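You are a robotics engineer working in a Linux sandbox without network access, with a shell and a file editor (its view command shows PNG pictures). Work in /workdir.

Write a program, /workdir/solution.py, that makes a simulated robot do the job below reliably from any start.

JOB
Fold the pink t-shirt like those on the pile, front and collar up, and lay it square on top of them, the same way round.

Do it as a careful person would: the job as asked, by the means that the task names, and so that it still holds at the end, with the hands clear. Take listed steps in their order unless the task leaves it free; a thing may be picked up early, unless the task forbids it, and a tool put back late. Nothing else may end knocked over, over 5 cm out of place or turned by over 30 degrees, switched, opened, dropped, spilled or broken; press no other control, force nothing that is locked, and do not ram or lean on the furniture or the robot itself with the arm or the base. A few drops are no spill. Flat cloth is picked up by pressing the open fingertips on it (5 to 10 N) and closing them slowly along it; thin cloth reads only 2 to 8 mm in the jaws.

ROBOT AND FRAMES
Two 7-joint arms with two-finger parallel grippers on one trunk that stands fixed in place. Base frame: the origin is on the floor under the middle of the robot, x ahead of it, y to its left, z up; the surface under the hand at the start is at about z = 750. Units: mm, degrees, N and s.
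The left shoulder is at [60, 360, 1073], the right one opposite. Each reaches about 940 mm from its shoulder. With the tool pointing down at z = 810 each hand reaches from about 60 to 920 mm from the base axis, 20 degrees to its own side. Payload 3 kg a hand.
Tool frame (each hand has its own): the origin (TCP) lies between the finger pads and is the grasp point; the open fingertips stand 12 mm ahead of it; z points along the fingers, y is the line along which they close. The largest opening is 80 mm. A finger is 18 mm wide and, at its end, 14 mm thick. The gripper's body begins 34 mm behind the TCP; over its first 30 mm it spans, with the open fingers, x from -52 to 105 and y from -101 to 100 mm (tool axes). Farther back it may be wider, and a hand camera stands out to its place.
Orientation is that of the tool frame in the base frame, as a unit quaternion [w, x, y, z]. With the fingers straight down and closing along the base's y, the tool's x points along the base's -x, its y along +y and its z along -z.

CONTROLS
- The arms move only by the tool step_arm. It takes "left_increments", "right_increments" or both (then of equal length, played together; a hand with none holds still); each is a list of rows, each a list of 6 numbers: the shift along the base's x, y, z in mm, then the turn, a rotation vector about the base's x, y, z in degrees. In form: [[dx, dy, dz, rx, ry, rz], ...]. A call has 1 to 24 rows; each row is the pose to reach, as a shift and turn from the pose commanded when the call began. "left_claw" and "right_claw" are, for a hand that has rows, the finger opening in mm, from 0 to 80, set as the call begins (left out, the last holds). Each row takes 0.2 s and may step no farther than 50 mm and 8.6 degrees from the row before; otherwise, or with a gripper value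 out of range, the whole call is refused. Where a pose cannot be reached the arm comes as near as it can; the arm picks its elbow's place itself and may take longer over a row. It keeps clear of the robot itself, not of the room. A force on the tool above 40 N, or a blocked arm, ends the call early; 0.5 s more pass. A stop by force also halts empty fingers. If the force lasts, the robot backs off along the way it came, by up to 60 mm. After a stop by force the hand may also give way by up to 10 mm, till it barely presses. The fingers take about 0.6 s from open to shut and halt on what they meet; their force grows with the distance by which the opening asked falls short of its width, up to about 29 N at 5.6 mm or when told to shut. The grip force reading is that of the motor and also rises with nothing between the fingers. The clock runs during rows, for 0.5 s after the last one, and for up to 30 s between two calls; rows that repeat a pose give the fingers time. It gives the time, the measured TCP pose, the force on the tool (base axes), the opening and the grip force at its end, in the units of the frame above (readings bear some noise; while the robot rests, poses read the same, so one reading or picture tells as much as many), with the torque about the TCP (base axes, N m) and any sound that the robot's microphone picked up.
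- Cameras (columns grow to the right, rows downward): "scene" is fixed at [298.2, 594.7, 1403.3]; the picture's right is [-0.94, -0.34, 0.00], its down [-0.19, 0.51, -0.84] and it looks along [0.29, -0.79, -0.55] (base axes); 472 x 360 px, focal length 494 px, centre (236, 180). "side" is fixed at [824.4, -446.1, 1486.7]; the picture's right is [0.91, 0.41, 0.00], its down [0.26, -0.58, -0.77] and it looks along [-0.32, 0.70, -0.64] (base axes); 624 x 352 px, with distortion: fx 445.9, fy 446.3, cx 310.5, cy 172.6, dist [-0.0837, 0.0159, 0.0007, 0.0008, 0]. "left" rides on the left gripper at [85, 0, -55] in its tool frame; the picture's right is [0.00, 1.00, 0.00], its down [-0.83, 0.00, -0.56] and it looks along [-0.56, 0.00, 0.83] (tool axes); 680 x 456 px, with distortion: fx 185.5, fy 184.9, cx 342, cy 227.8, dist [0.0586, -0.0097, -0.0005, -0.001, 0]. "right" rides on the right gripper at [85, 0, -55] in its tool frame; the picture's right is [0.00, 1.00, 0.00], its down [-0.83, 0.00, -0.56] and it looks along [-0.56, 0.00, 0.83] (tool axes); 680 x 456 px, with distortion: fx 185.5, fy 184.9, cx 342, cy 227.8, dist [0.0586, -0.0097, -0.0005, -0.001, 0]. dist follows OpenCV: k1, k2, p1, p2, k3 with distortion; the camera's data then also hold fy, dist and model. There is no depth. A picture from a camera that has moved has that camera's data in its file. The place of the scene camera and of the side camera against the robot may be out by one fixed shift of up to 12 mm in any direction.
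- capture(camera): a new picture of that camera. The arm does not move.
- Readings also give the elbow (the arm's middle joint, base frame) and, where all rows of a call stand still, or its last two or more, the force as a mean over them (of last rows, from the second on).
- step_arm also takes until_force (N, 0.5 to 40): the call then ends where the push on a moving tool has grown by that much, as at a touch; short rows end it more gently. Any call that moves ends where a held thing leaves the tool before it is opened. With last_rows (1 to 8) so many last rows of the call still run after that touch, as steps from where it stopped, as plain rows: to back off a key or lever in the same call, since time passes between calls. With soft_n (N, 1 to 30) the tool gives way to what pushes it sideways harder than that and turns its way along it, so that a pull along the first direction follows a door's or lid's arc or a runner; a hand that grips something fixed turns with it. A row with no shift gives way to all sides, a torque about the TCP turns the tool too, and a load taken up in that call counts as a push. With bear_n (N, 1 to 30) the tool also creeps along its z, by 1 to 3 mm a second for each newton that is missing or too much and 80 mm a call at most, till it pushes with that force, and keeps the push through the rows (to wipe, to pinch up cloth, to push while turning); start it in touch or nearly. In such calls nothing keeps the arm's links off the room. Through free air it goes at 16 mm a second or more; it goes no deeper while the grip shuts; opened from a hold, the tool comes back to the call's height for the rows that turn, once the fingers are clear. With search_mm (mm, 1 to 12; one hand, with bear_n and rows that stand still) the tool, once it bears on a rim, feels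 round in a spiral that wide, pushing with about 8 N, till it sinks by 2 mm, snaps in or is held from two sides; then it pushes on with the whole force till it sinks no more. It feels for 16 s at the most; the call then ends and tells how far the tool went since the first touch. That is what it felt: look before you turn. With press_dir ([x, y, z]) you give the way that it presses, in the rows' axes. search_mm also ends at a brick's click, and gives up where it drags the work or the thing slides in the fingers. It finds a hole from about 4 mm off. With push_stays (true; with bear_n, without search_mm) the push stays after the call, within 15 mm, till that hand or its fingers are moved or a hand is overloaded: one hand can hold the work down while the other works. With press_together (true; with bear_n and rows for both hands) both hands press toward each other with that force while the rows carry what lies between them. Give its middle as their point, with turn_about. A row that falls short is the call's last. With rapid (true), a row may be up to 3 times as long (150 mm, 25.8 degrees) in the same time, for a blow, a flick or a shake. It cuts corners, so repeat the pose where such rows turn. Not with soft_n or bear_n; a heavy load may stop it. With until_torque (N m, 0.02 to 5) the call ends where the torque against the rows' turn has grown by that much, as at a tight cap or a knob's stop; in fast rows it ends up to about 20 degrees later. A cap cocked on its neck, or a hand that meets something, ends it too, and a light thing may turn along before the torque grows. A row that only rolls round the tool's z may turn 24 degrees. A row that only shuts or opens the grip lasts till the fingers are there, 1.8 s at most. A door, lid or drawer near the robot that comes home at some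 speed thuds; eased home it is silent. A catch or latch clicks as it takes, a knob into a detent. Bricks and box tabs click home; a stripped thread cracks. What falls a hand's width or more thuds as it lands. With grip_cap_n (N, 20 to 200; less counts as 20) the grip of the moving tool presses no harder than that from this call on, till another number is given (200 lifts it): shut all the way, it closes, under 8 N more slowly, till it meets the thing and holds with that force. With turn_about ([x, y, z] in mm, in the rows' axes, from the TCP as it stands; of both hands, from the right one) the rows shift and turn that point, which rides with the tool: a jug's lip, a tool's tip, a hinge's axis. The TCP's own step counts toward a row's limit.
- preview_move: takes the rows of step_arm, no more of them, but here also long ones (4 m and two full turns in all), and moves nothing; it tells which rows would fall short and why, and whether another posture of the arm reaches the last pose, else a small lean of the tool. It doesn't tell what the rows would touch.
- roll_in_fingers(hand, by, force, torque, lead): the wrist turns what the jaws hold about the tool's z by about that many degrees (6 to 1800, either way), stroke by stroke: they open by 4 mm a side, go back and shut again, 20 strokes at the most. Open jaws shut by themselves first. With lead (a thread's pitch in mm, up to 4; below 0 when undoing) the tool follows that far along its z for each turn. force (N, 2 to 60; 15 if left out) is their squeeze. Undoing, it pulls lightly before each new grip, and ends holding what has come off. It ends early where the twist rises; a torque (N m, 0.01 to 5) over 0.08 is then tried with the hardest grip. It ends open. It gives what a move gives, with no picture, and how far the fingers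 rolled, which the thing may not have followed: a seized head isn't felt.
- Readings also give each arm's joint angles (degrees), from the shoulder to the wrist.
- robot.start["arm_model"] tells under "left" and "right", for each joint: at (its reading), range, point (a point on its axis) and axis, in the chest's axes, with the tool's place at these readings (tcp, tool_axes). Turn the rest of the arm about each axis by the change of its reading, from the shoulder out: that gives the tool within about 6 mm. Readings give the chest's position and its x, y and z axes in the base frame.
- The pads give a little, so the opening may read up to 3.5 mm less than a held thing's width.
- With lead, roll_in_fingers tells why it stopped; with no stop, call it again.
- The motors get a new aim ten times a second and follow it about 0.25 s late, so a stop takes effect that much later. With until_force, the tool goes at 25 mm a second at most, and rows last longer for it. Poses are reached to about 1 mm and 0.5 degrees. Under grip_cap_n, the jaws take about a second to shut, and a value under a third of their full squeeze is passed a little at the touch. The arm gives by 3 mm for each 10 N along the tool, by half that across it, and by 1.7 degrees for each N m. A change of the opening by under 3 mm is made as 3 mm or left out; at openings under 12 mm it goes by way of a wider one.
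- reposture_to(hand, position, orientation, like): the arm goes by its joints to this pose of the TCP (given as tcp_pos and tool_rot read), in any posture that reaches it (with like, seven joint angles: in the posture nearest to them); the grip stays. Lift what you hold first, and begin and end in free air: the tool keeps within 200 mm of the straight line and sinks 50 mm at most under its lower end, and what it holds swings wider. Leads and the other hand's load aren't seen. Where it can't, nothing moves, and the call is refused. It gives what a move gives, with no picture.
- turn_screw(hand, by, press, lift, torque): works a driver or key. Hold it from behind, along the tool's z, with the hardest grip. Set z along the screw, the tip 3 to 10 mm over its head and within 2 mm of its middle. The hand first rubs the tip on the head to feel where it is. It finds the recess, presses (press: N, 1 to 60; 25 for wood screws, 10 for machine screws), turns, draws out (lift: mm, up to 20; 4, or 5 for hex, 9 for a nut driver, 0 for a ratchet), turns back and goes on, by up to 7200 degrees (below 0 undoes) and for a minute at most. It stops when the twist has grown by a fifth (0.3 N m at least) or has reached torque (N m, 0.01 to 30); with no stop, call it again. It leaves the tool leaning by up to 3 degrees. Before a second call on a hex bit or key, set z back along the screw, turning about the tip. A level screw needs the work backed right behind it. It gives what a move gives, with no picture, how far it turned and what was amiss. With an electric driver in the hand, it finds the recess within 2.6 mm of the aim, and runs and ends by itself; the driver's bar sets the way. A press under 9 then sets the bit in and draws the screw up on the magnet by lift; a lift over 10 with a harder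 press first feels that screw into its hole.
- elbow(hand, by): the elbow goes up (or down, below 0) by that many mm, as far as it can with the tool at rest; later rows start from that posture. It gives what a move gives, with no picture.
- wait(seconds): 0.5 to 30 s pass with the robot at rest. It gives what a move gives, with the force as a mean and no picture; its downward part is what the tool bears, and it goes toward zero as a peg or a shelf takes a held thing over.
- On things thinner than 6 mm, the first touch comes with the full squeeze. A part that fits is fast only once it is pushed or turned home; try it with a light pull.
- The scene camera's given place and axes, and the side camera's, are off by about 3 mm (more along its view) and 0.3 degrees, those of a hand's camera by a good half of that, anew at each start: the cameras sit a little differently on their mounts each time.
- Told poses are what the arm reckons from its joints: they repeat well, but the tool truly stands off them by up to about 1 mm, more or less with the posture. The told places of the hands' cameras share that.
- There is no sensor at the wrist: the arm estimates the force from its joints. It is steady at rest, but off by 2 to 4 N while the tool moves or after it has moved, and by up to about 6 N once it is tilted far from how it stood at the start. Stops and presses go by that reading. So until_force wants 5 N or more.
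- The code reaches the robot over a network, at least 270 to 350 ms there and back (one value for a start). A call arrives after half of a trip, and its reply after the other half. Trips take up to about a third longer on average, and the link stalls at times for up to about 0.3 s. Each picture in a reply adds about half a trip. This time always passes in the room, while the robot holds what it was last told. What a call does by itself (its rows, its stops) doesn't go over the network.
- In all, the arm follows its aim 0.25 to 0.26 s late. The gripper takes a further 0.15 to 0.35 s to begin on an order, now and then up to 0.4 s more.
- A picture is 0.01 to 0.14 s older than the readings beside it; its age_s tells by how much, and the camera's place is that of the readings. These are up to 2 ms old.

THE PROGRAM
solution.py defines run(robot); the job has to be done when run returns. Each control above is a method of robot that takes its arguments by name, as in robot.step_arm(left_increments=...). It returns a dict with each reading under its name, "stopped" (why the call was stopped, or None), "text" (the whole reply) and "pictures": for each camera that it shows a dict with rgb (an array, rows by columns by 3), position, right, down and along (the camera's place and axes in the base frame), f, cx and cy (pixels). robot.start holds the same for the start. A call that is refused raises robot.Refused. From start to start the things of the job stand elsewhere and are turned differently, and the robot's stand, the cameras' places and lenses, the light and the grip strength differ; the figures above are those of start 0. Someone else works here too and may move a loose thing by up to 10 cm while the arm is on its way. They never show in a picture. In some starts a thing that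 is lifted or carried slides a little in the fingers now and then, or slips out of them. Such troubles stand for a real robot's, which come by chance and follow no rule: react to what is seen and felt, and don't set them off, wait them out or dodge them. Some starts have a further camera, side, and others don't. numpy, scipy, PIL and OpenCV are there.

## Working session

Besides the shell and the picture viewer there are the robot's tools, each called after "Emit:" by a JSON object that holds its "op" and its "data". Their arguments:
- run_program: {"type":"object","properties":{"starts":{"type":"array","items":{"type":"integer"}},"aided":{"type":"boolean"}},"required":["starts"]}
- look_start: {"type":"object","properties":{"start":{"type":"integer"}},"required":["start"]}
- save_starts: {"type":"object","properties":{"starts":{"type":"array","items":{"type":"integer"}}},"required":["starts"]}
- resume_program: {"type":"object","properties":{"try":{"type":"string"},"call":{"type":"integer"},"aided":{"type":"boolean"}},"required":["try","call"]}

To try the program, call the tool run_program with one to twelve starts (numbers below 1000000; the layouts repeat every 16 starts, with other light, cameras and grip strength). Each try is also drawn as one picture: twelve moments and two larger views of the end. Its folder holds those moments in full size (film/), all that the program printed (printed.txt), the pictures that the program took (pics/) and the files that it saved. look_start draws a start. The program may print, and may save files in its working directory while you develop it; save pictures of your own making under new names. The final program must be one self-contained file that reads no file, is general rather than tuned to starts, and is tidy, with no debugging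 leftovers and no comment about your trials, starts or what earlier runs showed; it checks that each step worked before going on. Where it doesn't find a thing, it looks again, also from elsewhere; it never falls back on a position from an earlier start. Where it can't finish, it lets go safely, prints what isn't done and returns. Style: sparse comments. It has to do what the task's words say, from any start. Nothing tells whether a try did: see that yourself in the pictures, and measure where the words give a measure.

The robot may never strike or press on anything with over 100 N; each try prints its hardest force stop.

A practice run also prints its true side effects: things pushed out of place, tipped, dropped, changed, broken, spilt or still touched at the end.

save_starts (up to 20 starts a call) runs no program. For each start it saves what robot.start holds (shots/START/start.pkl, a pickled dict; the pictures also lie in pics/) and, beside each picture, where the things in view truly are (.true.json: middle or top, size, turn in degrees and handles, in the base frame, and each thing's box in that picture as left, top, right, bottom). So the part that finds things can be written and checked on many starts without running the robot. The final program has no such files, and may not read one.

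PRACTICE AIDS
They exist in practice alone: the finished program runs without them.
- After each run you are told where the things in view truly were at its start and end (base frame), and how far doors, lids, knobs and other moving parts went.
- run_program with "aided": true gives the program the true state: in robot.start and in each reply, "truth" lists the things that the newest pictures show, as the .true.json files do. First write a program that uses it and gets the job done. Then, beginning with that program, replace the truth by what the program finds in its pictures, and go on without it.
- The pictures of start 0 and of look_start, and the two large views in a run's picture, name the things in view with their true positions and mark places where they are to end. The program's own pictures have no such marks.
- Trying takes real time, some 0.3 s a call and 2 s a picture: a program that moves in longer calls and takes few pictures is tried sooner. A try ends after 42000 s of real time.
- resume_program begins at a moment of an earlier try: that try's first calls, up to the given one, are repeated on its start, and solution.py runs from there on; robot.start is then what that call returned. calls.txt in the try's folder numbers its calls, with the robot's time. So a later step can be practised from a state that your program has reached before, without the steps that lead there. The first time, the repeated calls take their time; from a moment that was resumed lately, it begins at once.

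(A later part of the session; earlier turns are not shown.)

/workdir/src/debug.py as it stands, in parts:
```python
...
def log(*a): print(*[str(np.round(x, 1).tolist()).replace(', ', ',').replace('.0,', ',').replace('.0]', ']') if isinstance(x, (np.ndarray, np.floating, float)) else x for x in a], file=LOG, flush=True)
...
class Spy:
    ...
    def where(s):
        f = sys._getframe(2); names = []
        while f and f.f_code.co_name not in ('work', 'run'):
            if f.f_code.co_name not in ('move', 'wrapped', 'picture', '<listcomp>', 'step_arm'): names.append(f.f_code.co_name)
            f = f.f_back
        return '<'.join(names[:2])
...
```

```bash
cd /workdir && cat > tools/model.py <<'E'
# my own rough one-layer cloth model (mm, s), for comparing fold paths
import numpy as np, cv2, scipy.sparse as sp
from scipy.spatial import Delaunay
HALF=np.array([(-205,157),(53,157),(21,208),(95,245),(162,152),(200,54),(189,25)],float)
POLY=np.vstack([HALF,HALF[::-1]*[1,-1]])
G=9810.
def mesh(h,seed=0):
    rng=np.random.default_rng(seed); B=[]
    for a,b in zip(POLY,np.roll(POLY,-1,0)):
        n=max(1,round(np.linalg.norm(b-a)/h)); B+=[a+(b-a)*i/n for i in range(n)]
    P=POLY.astype(np.float32); d=lambda p: cv2.pointPolygonTest(P,(float(p[0]),float(p[1])),True)
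    I=[(x+(j%2)*h/2,y) for j,y in enumerate(np.arange(-260,260,h*.866)+rng.uniform(0,h)) for x in np.arange(-215,215,h)]
    X=np.array(B+[p for p in I if d(p)>0.62*h]); T=Delaunay(X).simplices
    u,v=X[T[:,1]]-X[T[:,0]],X[T[:,2]]-X[T[:,0]]; A=(u[:,0]*v[:,1]-u[:,1]*v[:,0])/2
    return X,T[np.array([d(X[t].mean(0))>0.5 for t in T])&(abs(A)>5)]
class Cloth:
    def __init__(s,h=14,Lg=17,mu=.5,c=22000.,seed=0):
        X,T=mesh(h,seed); s.X,s.T,s.mu=X,T,mu; n=len(X)
        u,v=X[T[:,1]]-X[T[:,0]],X[T[:,2]]-X[T[:,0]]; A=abs(u[:,0]*v[:,1]-u[:,1]*v[:,0])/2
        s.m=np.maximum(np.bincount(T.ravel(),np.repeat(A/3,3),n),.45*h*h)
        E={}
        for k,t in enumerate(T):
            for i in range(3): E.setdefault(tuple(sorted((t[i],t[(i+1)%3]))),[]).append((t[(i+2)%3],k))
        e=np.array(list(E)); s.D=sp.csr_matrix((np.tile([-1.,1.],len(e)),(np.repeat(np.arange(len(e)),2),e.ravel())),(len(e),n)); s.Dt=s.D.T.tocsr()
        s.L0=np.linalg.norm(s.D@X,axis=1); s.k=c*c
        cot=lambda a,b:(a@b)/abs(a[0]*b[1]-a[1]*b[0]); R,C,V=[],[],[]
        for r,((a,b),o) in enumerate(E.items()):
            if len(o)<2: continue
            (p,k1),(q,k2)=o; e0=X[b]-X[a]
            c1,c2,c3,c4=cot(e0,X[p]-X[a]),cot(e0,X[q]-X[a]),cot(-e0,X[p]-X[b]),cot(-e0,X[q]-X[b])
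            R+=[r]*4;C+=[a,b,p,q];V+=list(np.array([c3+c4,c1+c2,-c1-c3,-c2-c4])/np.sqrt(A[k1]+A[k2]))
        K=sp.csr_matrix((V,(R,C)),(len(E),n)); s.Q=(K.T@K*(G*Lg**3)).tocsr()
        s.x=np.c_[X,np.zeros(n)]; s.v=np.zeros((n,3)); s.dt=.42*h/c; s.held=[]
    def step(s,T,drive=None):
        N=int(T/s.dt); dt=s.dt; im=(dt/s.m)[:,None]; x,v=s.x,s.v
        for i in range(N):
            d=s.D@(x+v*dt*.25); L=np.sqrt(np.einsum('ij,ij->i',d,d))
            v-=(s.Dt@(d*(s.k*(1-s.L0/L))[:,None])+s.Q@(x+v*.002))*im; v[:,2]-=G*dt; v*=1-3*dt
            pen=np.maximum(-(x[:,2]/dt+v[:,2]),0); v[:,2]+=pen
            v[:,:2]*=np.maximum(1-s.mu*pen/(np.hypot(v[:,0],v[:,1])+1e-9),0)[:,None]
            if drive:
                if i%16==0: dv=[(idx,(p-x[idx])/(16*dt)) for idx,p in drive(min((i+16)/N,1))]
                for idx,w in dv: v[idx]=w
            x+=v*dt
    def pinch(s,xy,close,opening=38):
        "close = unit vector along which the jaws close; returns the clamp"
        n=np.array([*close,0.]); t=np.array([-close[1],close[0],0.]); c=np.array([*xy,0.]); r=s.x-c; a,b=r@n,r@t
        idx=np.where((abs(b)<10.5)&(abs(a)<opening/2+4))[0]; a,b=a[idx],b[idx]; z0=s.x[idx,2].copy(); w=opening/2
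        def shape(u):
            k=1-.9*u; inn=np.minimum(abs(a),w)
            return c+np.outer(np.sign(a)*(inn*k+abs(a)-inn),n)+np.outer(b,t)+np.outer((w-inn)*np.sqrt(1-k*k)+z0*(1-u),[0,0,1])
        s.step(.35,lambda u:[(idx,shape(u))]); return idx,shape(1)-c
    def carry(s,holds,paths,T):
        def at(p,u):
            p=np.array(p,float); return np.array([np.interp(u*(len(p)-1),np.arange(len(p)),p[:,j]) for j in range(3)])
        s.step(T,lambda u:[(idx,rel+at(p,u)) for (idx,rel),p in zip(holds,paths)])
    def near(s,p): return s.x[np.argmin(np.linalg.norm(s.X-p,axis=1))]
    def edge(s,x,side=1):
        return side*(side*s.x[abs(s.x[:,0]-x)<14,1]).max()
    def draw(s,label='',W=300):
        im=np.full((W,W,3),(110,160,200),np.uint8); k=W/540; P=np.c_[W/2-s.x[:,1]*k,W/2+s.x[:,0]*k]
        N=np.cross(s.x[s.T[:,1]]-s.x[s.T[:,0]],s.x[s.T[:,2]]-s.x[s.T[:,0]]); N/=np.linalg.norm(N,axis=1)[:,None]
        for i in np.argsort(s.x[s.T,2].mean(1)+(N[:,2]<0)*3):
            up=N[i,2]>0; sh=.55+.45*abs(N[i]@[.35,.35,.87])
            cv2.fillConvexPoly(im,np.int32(P[s.T[i]]*16),tuple(sh*np.array((170,140,240) if up else (230,150,190))),cv2.LINE_AA,4)
        cv2.putText(im,label,(2,12),0,.38,(0,0,0),1); return im
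def arc(a,b,land,arch,bulge=0,n=9):
    a,b=np.array(a,float),np.array(b,float); crest=14+arch*np.linalg.norm(b-a)/2
    return [(*(a+(b-a)*(1-np.cos(np.pi*u))/2+[-bulge*np.sin(np.pi*u),0]),u*land+crest*abs(np.sin(np.pi*u))**.7) for u in np.linspace(0,1,n)]
def grid(ims,cols,f='/workdir/v/a.png'):
    ims=ims+[np.zeros_like(ims[0])]*(-len(ims)%cols); cv2.imwrite(f,np.vstack([np.hstack(ims[i:i+cols]) for i in range(0,len(ims),cols)]))
E
cat > /tmp/m1.py <<'E'
import sys,time; sys.path.insert(0,'/workdir/tools')
from model import *
from multiprocessing import Pool
def go(a):
    Lg,mu=a; c=Cloth(Lg=Lg,mu=mu); g=(88,218); h=c.pinch(g,(0,1)); c.carry([h],[arc(g,(88,2*92-218),10,.5)],1.6); c.carry([h],[[(88,-34,10)]*2],.3)
    return c.draw('Lg%d mu%.1f hem %s top %d'%(Lg,mu,np.round(c.near((-205,157))).astype(int).tolist(),c.x[:,2].max()))
t=time.time(); grid(Pool(2).map(go,[(L,m) for L in (13,17,22) for m in (.25,.4,.6,1.)]),4); print(time.time()-t)
E
OMP_NUM_THREADS=1 python /tmp/m1.py
```

```text
12.624744653701782
```

View /workdir/v/a.png

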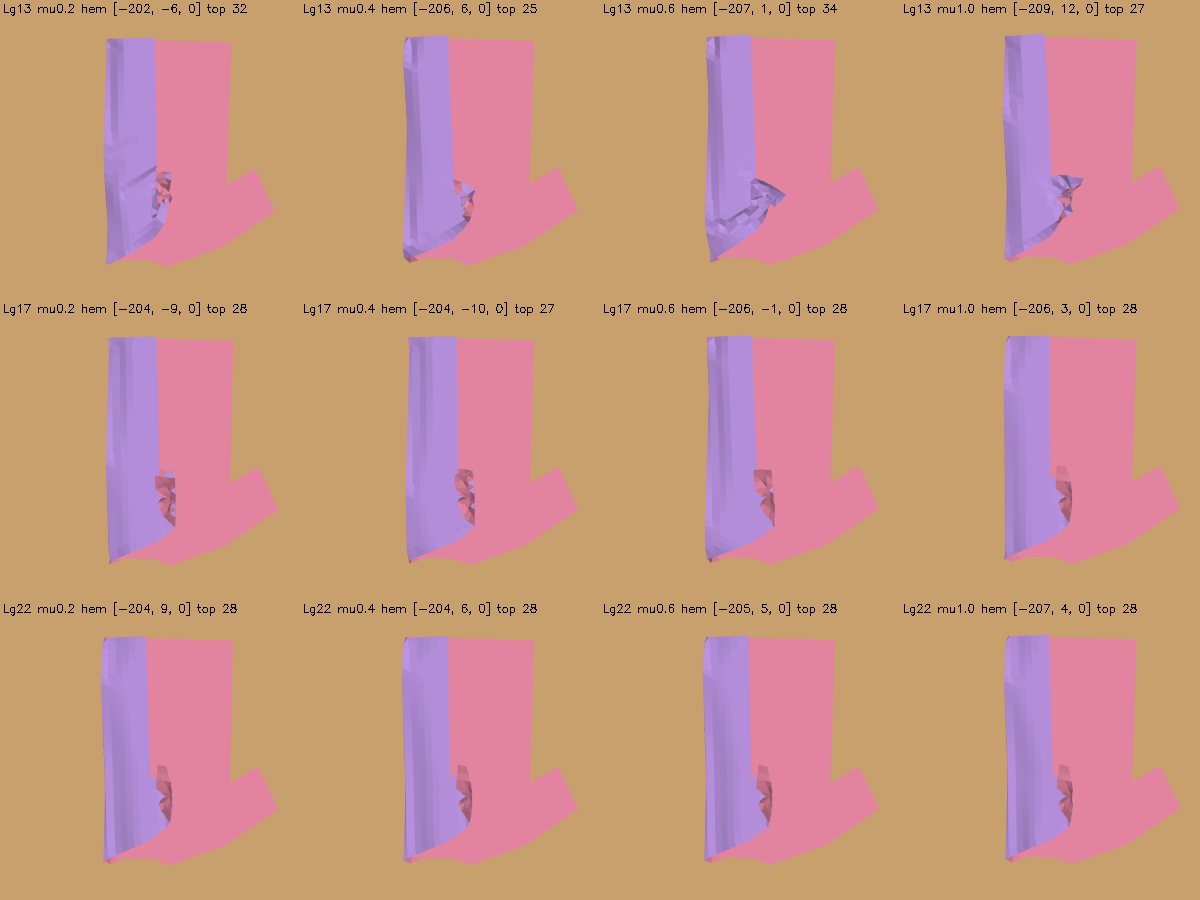

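```bash
cd /workdir && python - <<'E'
s=open('tools/model.py').read()
s=s.replace("def mesh(h,seed=0):","""def qmesh(h):
    xs=np.linspace(-205,200,round(405/h)+1); ys=np.linspace(-157,157,round(314/h)+1); d=ys[1]-ys[0]; k=int(100/d)
    ys=np.r_[ys[0]-d*np.arange(k,0,-1),ys,ys[-1]+d*np.arange(1,k+1)]; P=POLY.astype(np.float32); T=[]; m=len(ys)
    X=np.array([(x,y) for x in xs for y in ys])
    for i in range(len(xs)-1):
        for j in range(m-1):
            a,b,c,e=i*m+j,i*m+j+1,(i+1)*m+j+1,(i+1)*m+j
            if cv2.pointPolygonTest(P,tuple(map(float,X[[a,c]].mean(0))),True)>0 and not (157<abs(X[[a,c],1].mean())<157+d and X[a,0]<45): T+=[(a,c,b),(a,e,c)] if (i+j)%2 else [(a,e,b),(b,e,c)]
    u,T=np.unique(T,return_inverse=True); return X[u],T.reshape(-1,3)
def mesh(h,seed=0):""")
s=s.replace("c=22000.,seed=0):\n        X,T=mesh(h,seed)","c=22000.,seed=0,shear=None):\n        X,T=mesh(h,seed) if shear is None else qmesh(h)")
s=s.replace("s.k=c*c\n","s.k=c*c*np.where((abs(s.D@X)>1).all(1),shear or 1,1)\n")
s=s.replace("s.dt=.42*h/c","s.dt=min(.42*h/c,6e-4)")
open('tools/model.py','w').write(s)
E
cat > /tmp/m1.py <<'E'
import sys,time; sys.path.insert(0,'/workdir/tools')
from model import *
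from multiprocessing import Pool
def go(a):
    Lg,mu,sh=a; c=Cloth(Lg=Lg,mu=mu,shear=sh,c=15000); g=(88,218); h=c.pinch(g,(0,1)); c.carry([h],[arc(g,(88,2*92-218),10,.5)],1.6); c.carry([h],[[(88,-34,10)]*2],.3)
    return c.draw('L%d m%.1f s%.3f %s %d'%(Lg,mu,sh,np.round(c.near((-205,157))).astype(int).tolist(),c.x[:,2].max()),260)
t=time.time(); grid(Pool(2).map(go,[(L,m,sh) for sh in (.3,.05,.01,.002) for L in (11,16) for m in (.3,.6,1.)]),6); print(time.time()-t)
E
OMP_NUM_THREADS=1 python /tmp/m1.py
```

```text
10.367645502090454
```

View /workdir/v/a.png

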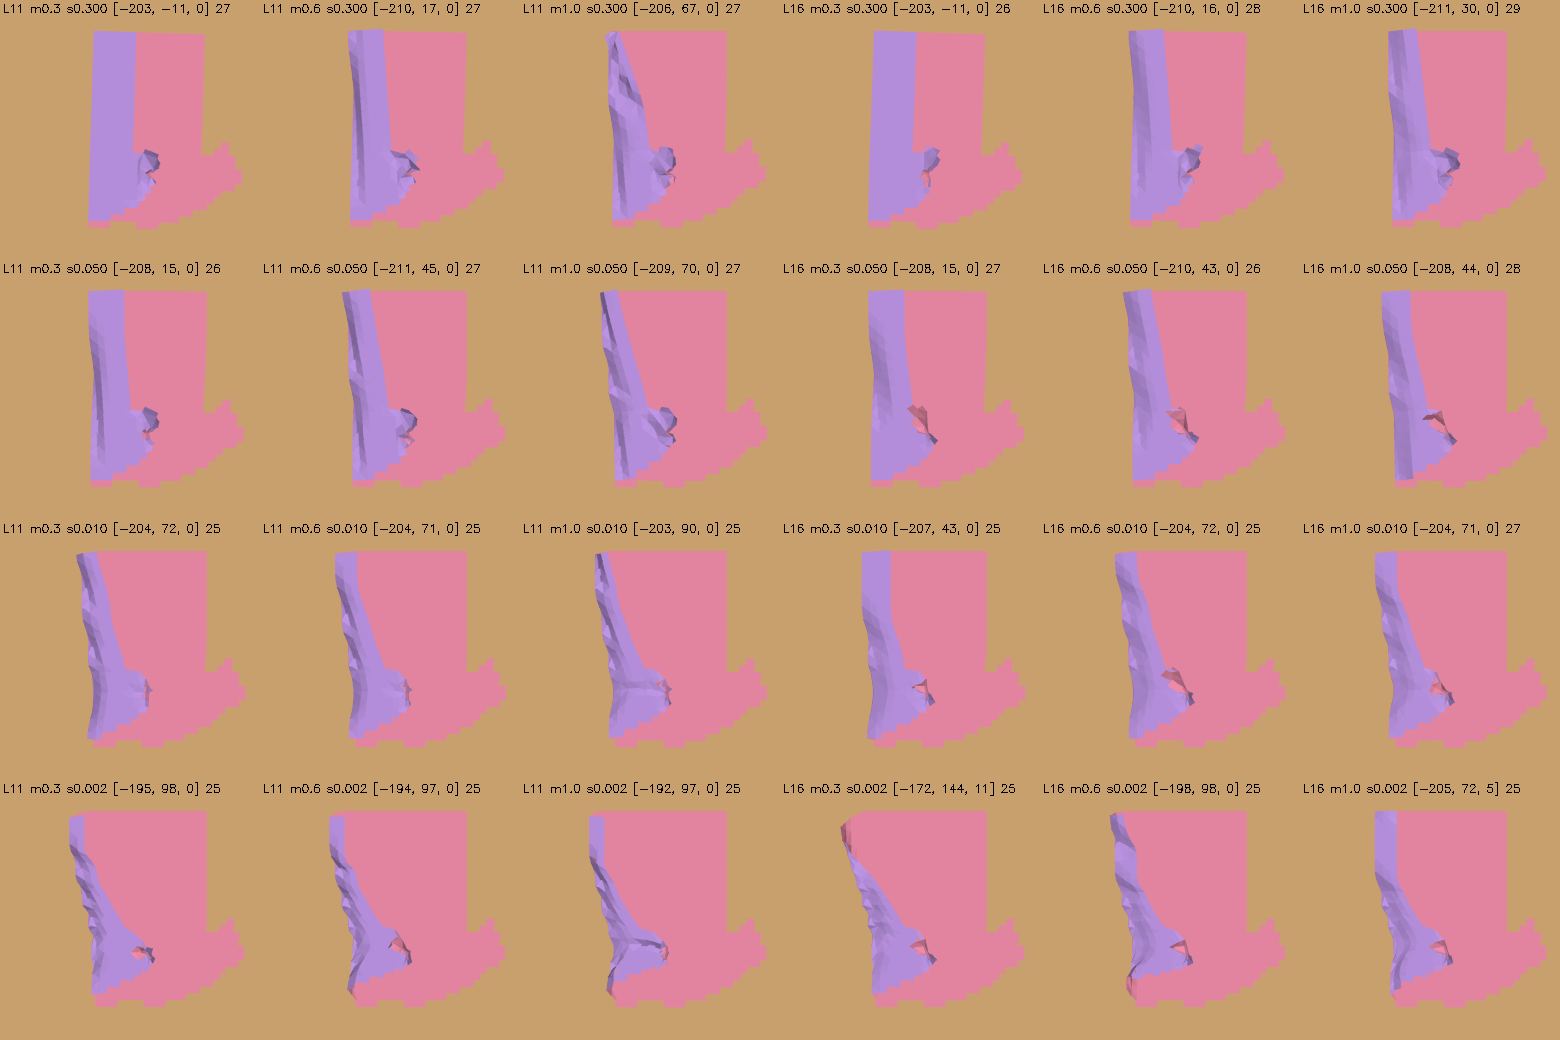

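```bash
cd /workdir && cat > /tmp/m1.py <<'E'
import sys,time; sys.path.insert(0,'/workdir/tools')
from model import *
from multiprocessing import Pool
def go(a):
    Lg,mu,sh=a; c=Cloth(Lg=Lg,mu=mu,shear=sh,c=15000); c.dt*=.6; g=(88,218); h=c.pinch(g,(0,1)); c.carry([h],[arc(g,(88,2*92-218),10,.5)],1.6); c.carry([h],[[(88,-34,10)]*2],.3)
    return c.draw('L%d m%.1f s%.3f %s %d'%(Lg,mu,sh,np.round(c.near((-205,157))).astype(int).tolist(),c.x[c.x[:,0]<-50,2].max()),260)
t=time.time(); grid(Pool(2).map(go,[(L,m,sh) for sh in (.1,.02,.006) for L in (21,27) for m in (.3,.6,1.)]),6); print(time.time()-t)
E
OMP_NUM_THREADS=1 python /tmp/m1.py
```

```text
14.247976541519165
```

View /workdir/v/a.png

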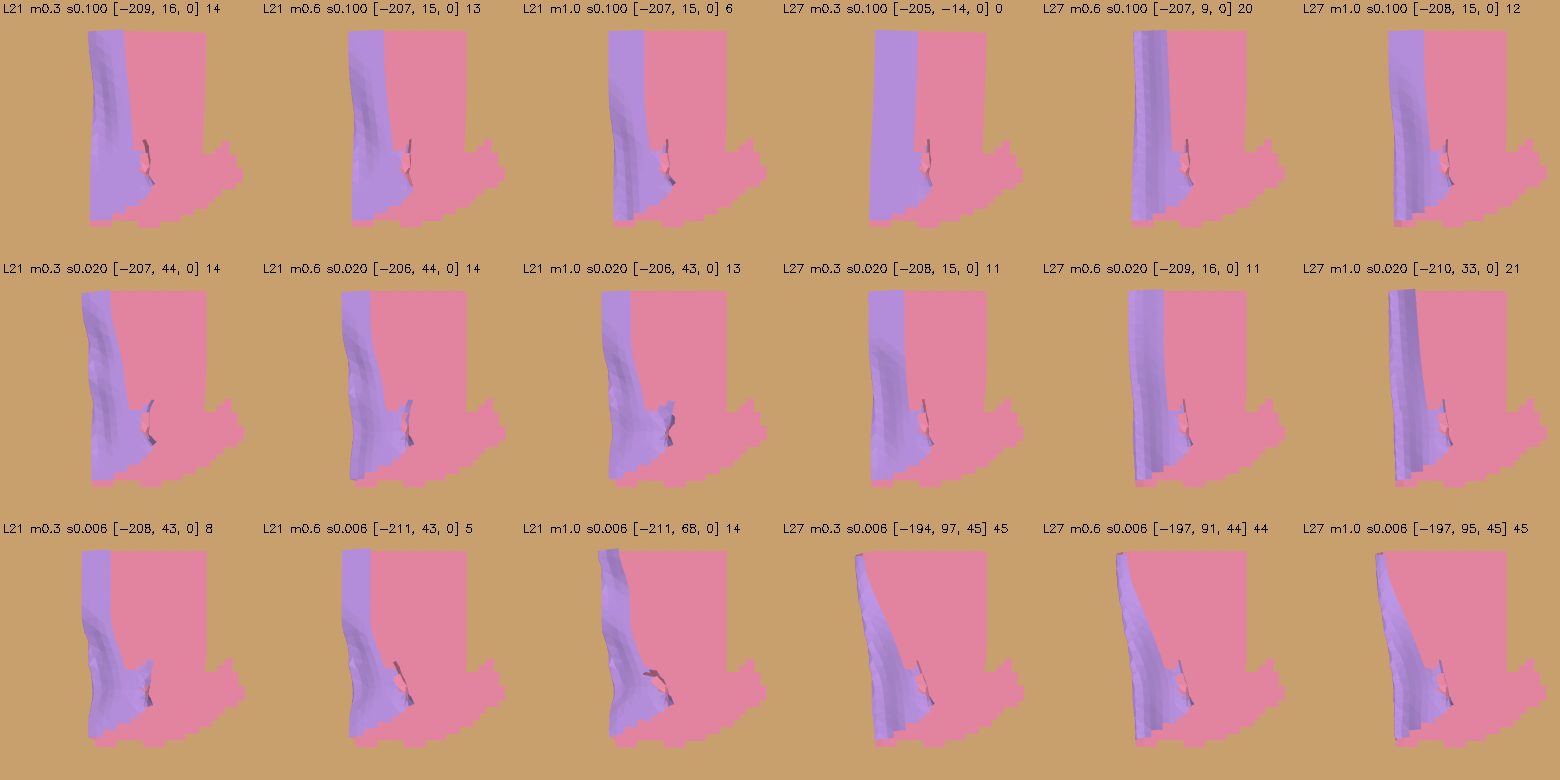

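```bash
cd /workdir; python - <<'E'
import re,glob,collections,numpy as np
st=collections.defaultdict(list)
for f in glob.glob('/workdir/runs/015_*/log.txt'):
    for l in open(f):
        m=re.match(r'#\d+ (\S+) t=\S+ \+(\S+) (\d+)r (\d+)s',l)
        if m: st[(m[1].split('<')[0]+(m[3] if m[1].startswith('pinch') else '')) if not m[1].startswith('look') else m[1]].append((float(m[2]),float(m[4])))
for k,v in sorted(st.items()): v=np.array(v); print(k,len(v),'mean %.1f med %.1f max %.1f | real total %.0f'%(v[:,0].mean(),np.median(v[:,0]),v[:,0].max(),v[:,1].sum()/12))
E
grep -E "^#(1[2-9]|2[0-2]) " runs/015_start103/log.txt | cut -c1-150;  grep -E "^#(7[0-9]|8[0-6]) " runs/015_start102/log.txt | cut -c1-150; cat tools/margins.py
```

```text
find_pile 19 mean 3.0 med 3.0 max 3.7 | real total 6
fold 36 mean 3.2 med 3.0 max 4.7 | real total 227
lay_out 30 mean 3.7 med 3.7 max 5.2 | real total 188
look<let_go 95 mean 4.2 med 3.8 max 8.8 | real total 497
look<stroke_sleeves 3 mean 6.9 med 7.0 max 7.2 | real total 11
look<survey 12 mean 2.1 med 2.1 max 2.7 | real total 3
pinch1 41 mean 3.5 med 2.6 max 5.9 | real total 313
pinch6 108 mean 4.8 med 3.9 max 6.9 | real total 1083
press 238 mean 2.7 med 3.0 max 5.9 | real total 582
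stack 37 mean 4.6 med 4.2 max 6.1 | real total 406
stretch_and_lay 113 mean 3.2 med 3.1 max 5.1 | real total 677
take_lowest_point 55 mean 5.0 med 6.2 max 7.4 | real total 545
#12 take_lowest_point<open_out t=32.5 +7.0 24r 172s l [722,142,959] f[-1,-2,1] g4.3 j3=22 | r [526,-287,1074] f[-1,-2,-1] g60.1 j3=11 
#13 take_lowest_point<open_out t=34.4 +1.9 2r 45s l [760,208,893] f[-2,-1,1] g4.3 j3=20 | r [578,-164,1052] f[2,-3,-1] g60.1 j3=17 
#14 cap right [[641,-10,756],[609,-147,752],[553,-90,757],[773,220,877]] neck [624,142,752] open 0.38 top 905.0
#15 press<pinch t=37.4 +3.0 8r 63s r [636,-168,764] f[-1,-1,4] g42.1 j3=20 
#16 pinch<take_lowest_point t=44.1 +6.7 6r 161s r [636,-167,764] f[0,-1,4] g5.5 j3=20 
#17 stretch_and_lay<open_out t=46.4 +2.3 7r 51s l [390,-75,1152] f[-2,0,0] g4.3 j3=36 | r [460,-466,1152] f[0,0,-3] g5.5 j3=12 
#18 stretch_and_lay<open_out t=49.5 +3.1 14r 69s l [382,-30,1152] f[-1,-2,0] g4.3 j3=33 | r [468,-515,1153] f[0,-1,0] g2.7 j3=9 stopped in row 10 (lef
#19 stretch_and_lay<open_out t=52.4 +2.9 10r 64s l [730,19,777] f[-2,-1,0] g4.3 j3=17 | r [810,-438,778] f[0,-1,-1] g0.0 j3=10 
#20 look<let_go t=56.1 +3.7 8r 39s l [639,-55,1162] f[-1,-2,2] g46.4 j3=13 | r [640,-416,1162] f[-1,-1,0] g45.6 j3=1 
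#22 cap right [[464,27,760],[436,-130,751],[404,-44,751],[747,45,753]] neck [534,-29,793] open 0.36 top 803.0
#70 press<pinch t=196.5 +5.9 16r 21s l [784,-15,768] f[-2,2,10] g37.5 j3=29 | r [522,-114,765] f[-1,2,8] g38.0 j3=-46 
#71 pinch<lay_out t=199.1 +2.6 6r 69s l [783,-15,768] f[0,0,8] g4.2 j3=29 | r [522,-115,765] f[-1,-3,8] g3.8 j3=-46 
#72 lay_out<spread t=204.3 +5.2 13r 172s l [343,-120,1141] f[1,1,0] g4.0 j3=50 | r [440,-389,1142] f[0,3,-1] g3.8 j3=-143 
#73 lay_out<spread t=208.2 +3.9 13r 127s l [743,26,773] f[0,1,4] g4.0 j3=24 | r [839,-243,772] f[0,2,-1] g3.8 j3=-112 
#74 look<let_go t=212.7 +4.5 12r 80s l [668,22,1162] f[2,0,1] g26.0 j3=23 | r [668,-342,1160] f[0,-1,0] g25.8 j3=-98 
#75 reposture right 4.6 [3.4,17.6,-2.1,79.6,1,94.8,1.2]
#77 cap right [[555,-368,755],[452,-101,752],[780,-64,751],[896,-276,758]] neck [773,-52,769] open 0.75 top 794.0
#78 press<pinch t=221.7 +4.4 9r 19s l [787,46,764] f[-1,0,4] g42.0 j3=26 | r [877,-270,767] f[-1,1,6] g41.8 j3=-12 
#79 pinch<spread t=228.6 +6.9 6r 131s l [787,45,764] f[1,0,3] g5.2 j3=26 | r [877,-269,767] f[-3,2,6] g5.2 j3=-12 
#80 stretch_and_lay<spread t=232.3 +3.7 8r 60s l [411,-108,1151] f[0,0,1] g4.8 j3=46 | r [462,-412,1151] f[-1,2,0] g5.2 j3=-2 
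#81 stretch_and_lay<spread t=234.4 +2.1 22r 31s l [405,-74,1151] f[1,-1,0] g0.0 j3=44 | r [468,-447,1151] f[-1,1,0] g5.0 j3=-5 stopped in row 7 (left 
#82 take_lowest_point<open_out t=240.6 +6.2 24r 77s l [577,-136,1051] f[0,0,1] g60.0 j3=28 | r [433,-550,891] f[-1,-1,-2] g5.0 j3=-14 
#84 press<pinch t=243.6 +3.0 8r 47s l [524,-189,764] f[0,0,3] g42.0 j3=33 
#85 press<pinch t=244.7 +1.1 1r 19s l [524,-190,764] f[-2,2,9] g42.0 j3=33 
#86 pinch<take_lowest_point t=251.6 +6.9 6r 108s l [524,-191,764] f[-1,0,8] g5.5 j3=33 
import sys,runpy,numpy as np
sys.path.insert(0,'/workdir/tools')
from dry import Fake
src=''.join(open('/workdir/src/%s.py'%n).read() for n in('core','shirt','job')); exec(src)
for n in map(int,sys.argv[1:]):
    j=Job(Fake(n)); j.survey()
    for side in (1,-1):
        f=lambda place: j.folding_margins(place)+[pair_margin(place(-178, side * 145), place(-178, -side * 145), LOW_REACH), pair_margin(place(235, side * 145), place(235, -side * 145), HIGH_REACH) + 15]
        s,c,a=j.table.best_place(f,np.arange(-80,81,5)+(0 if side>0 else 180))
        m=np.array([float(np.ravel(x)[0]) for x in f(lambda *xy: c[None]+turned(xy,a))])
        print(n,side,round(s),c,a,'space',m[:10].min().round(),'sides',m[10:-3].round(),'half',m[-3].round(),'lay',m[-2:].round())
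```

```bash
cd /workdir && python - <<'E'
import re,glob,numpy as np
for f in sorted(glob.glob('/workdir/runs/015_*/log.txt')):
    out=[];prev=None
    for l in open(f):
        m=re.match(r'#(\d+) stretch_and_lay<(\S+) t=\S+ \+(\S+) .* l \[(\S+)\] f\S+ g(\S+) .* r \[(\S+)\] f\S+ g(\S+) j3=\S+ (.*)',l)
        if m and 'stopped' in m[8]:
            d=np.linalg.norm(np.array(eval(m[4]))-np.array(eval(m[6]))); out.append('#%s:%s %d (%s>%s,%s>%s)'%(m[1],m[2][:2],d,prev[5],m[5],prev[7],m[7]))
        if m: prev=m
    print(f.split('start')[1][:3],*out)
E
```

```text
101 #19:op 463 (5.0>5.0,4.6>4.6) #29:sp 486 (5.3>5.3,3.6>3.6)
102 #18:op 497 (5.0>5.0,6.0>6.0) #27:sp 366 (4.0>4.0,3.8>3.8) #47:op 525 (4.2>4.2,4.0>3.8) #56:sp 396 (4.8>4.8,3.8>3.5) #65:sp 371 (5.2>5.2,3.8>4.2) #81:sp 378 (4.8>0.0,5.2>5.0)
103 #18:op 492 (4.3>4.3,5.5>2.7) #38:op 544 (4.3>4.3,3.5>3.5) #46:sp 434 (4.7>4.7,4.3>4.3)
105 #19:op 507 (3.1>3.1,4.4>4.4) #27:sp 379 (3.4>3.4,3.7>3.7)
106 #18:op 471 (6.2>6.4,4.4>4.4) #67:op 501 (3.8>3.8,4.2>4.2) #84:op 447 (3.8>3.6,4.2>4.2)
107 #19:op 471 (4.8>4.8,4.4>4.4)
108 #20:op 459 (4.6>4.3,6.6>6.6) #30:sp 293 (4.0>4.0,4.6>4.6)
109 #17:op 443 (6.5>6.5,7.0>7.0) #26:sp 476 (5.0>5.0,4.3>4.1) #36:sp 469 (5.5>5.5,3.6>3.6) #45:sp 472 (5.8>5.8,3.6>3.6) #54:sp 481 (5.5>5.5,3.8>3.8) #67:sp 484 (5.3>5.3,3.6>3.6) #85:op 506 (4.3>4.3,3.6>3.6) #94:sp 334 (3.6>3.6,4.3>4.3)
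111 #17:op 546 (4.8>4.8,3.6>3.6) #26:sp 502 (3.6>3.6,4.4>4.4) #73:sp 428 (6.0>6.0,3.6>3.6) #82:sp 378 (4.0>4.0,3.6>3.6)
96/ #22:op 525 (3.8>3.8,4.6>4.6) #31:sp 483 (4.4>4.4,3.6>3.6)
97/ #19:op 509 (4.4>4.4,4.8>4.8) #27:sp 304 (3.7>3.7,3.0>3.0)
98/ #19:op 535 (4.8>4.8,2.8>2.8) #27:sp 369 (4.5>4.5,4.5>4.5) #51:sp 487 (3.6>3.6,3.9>3.9)
```

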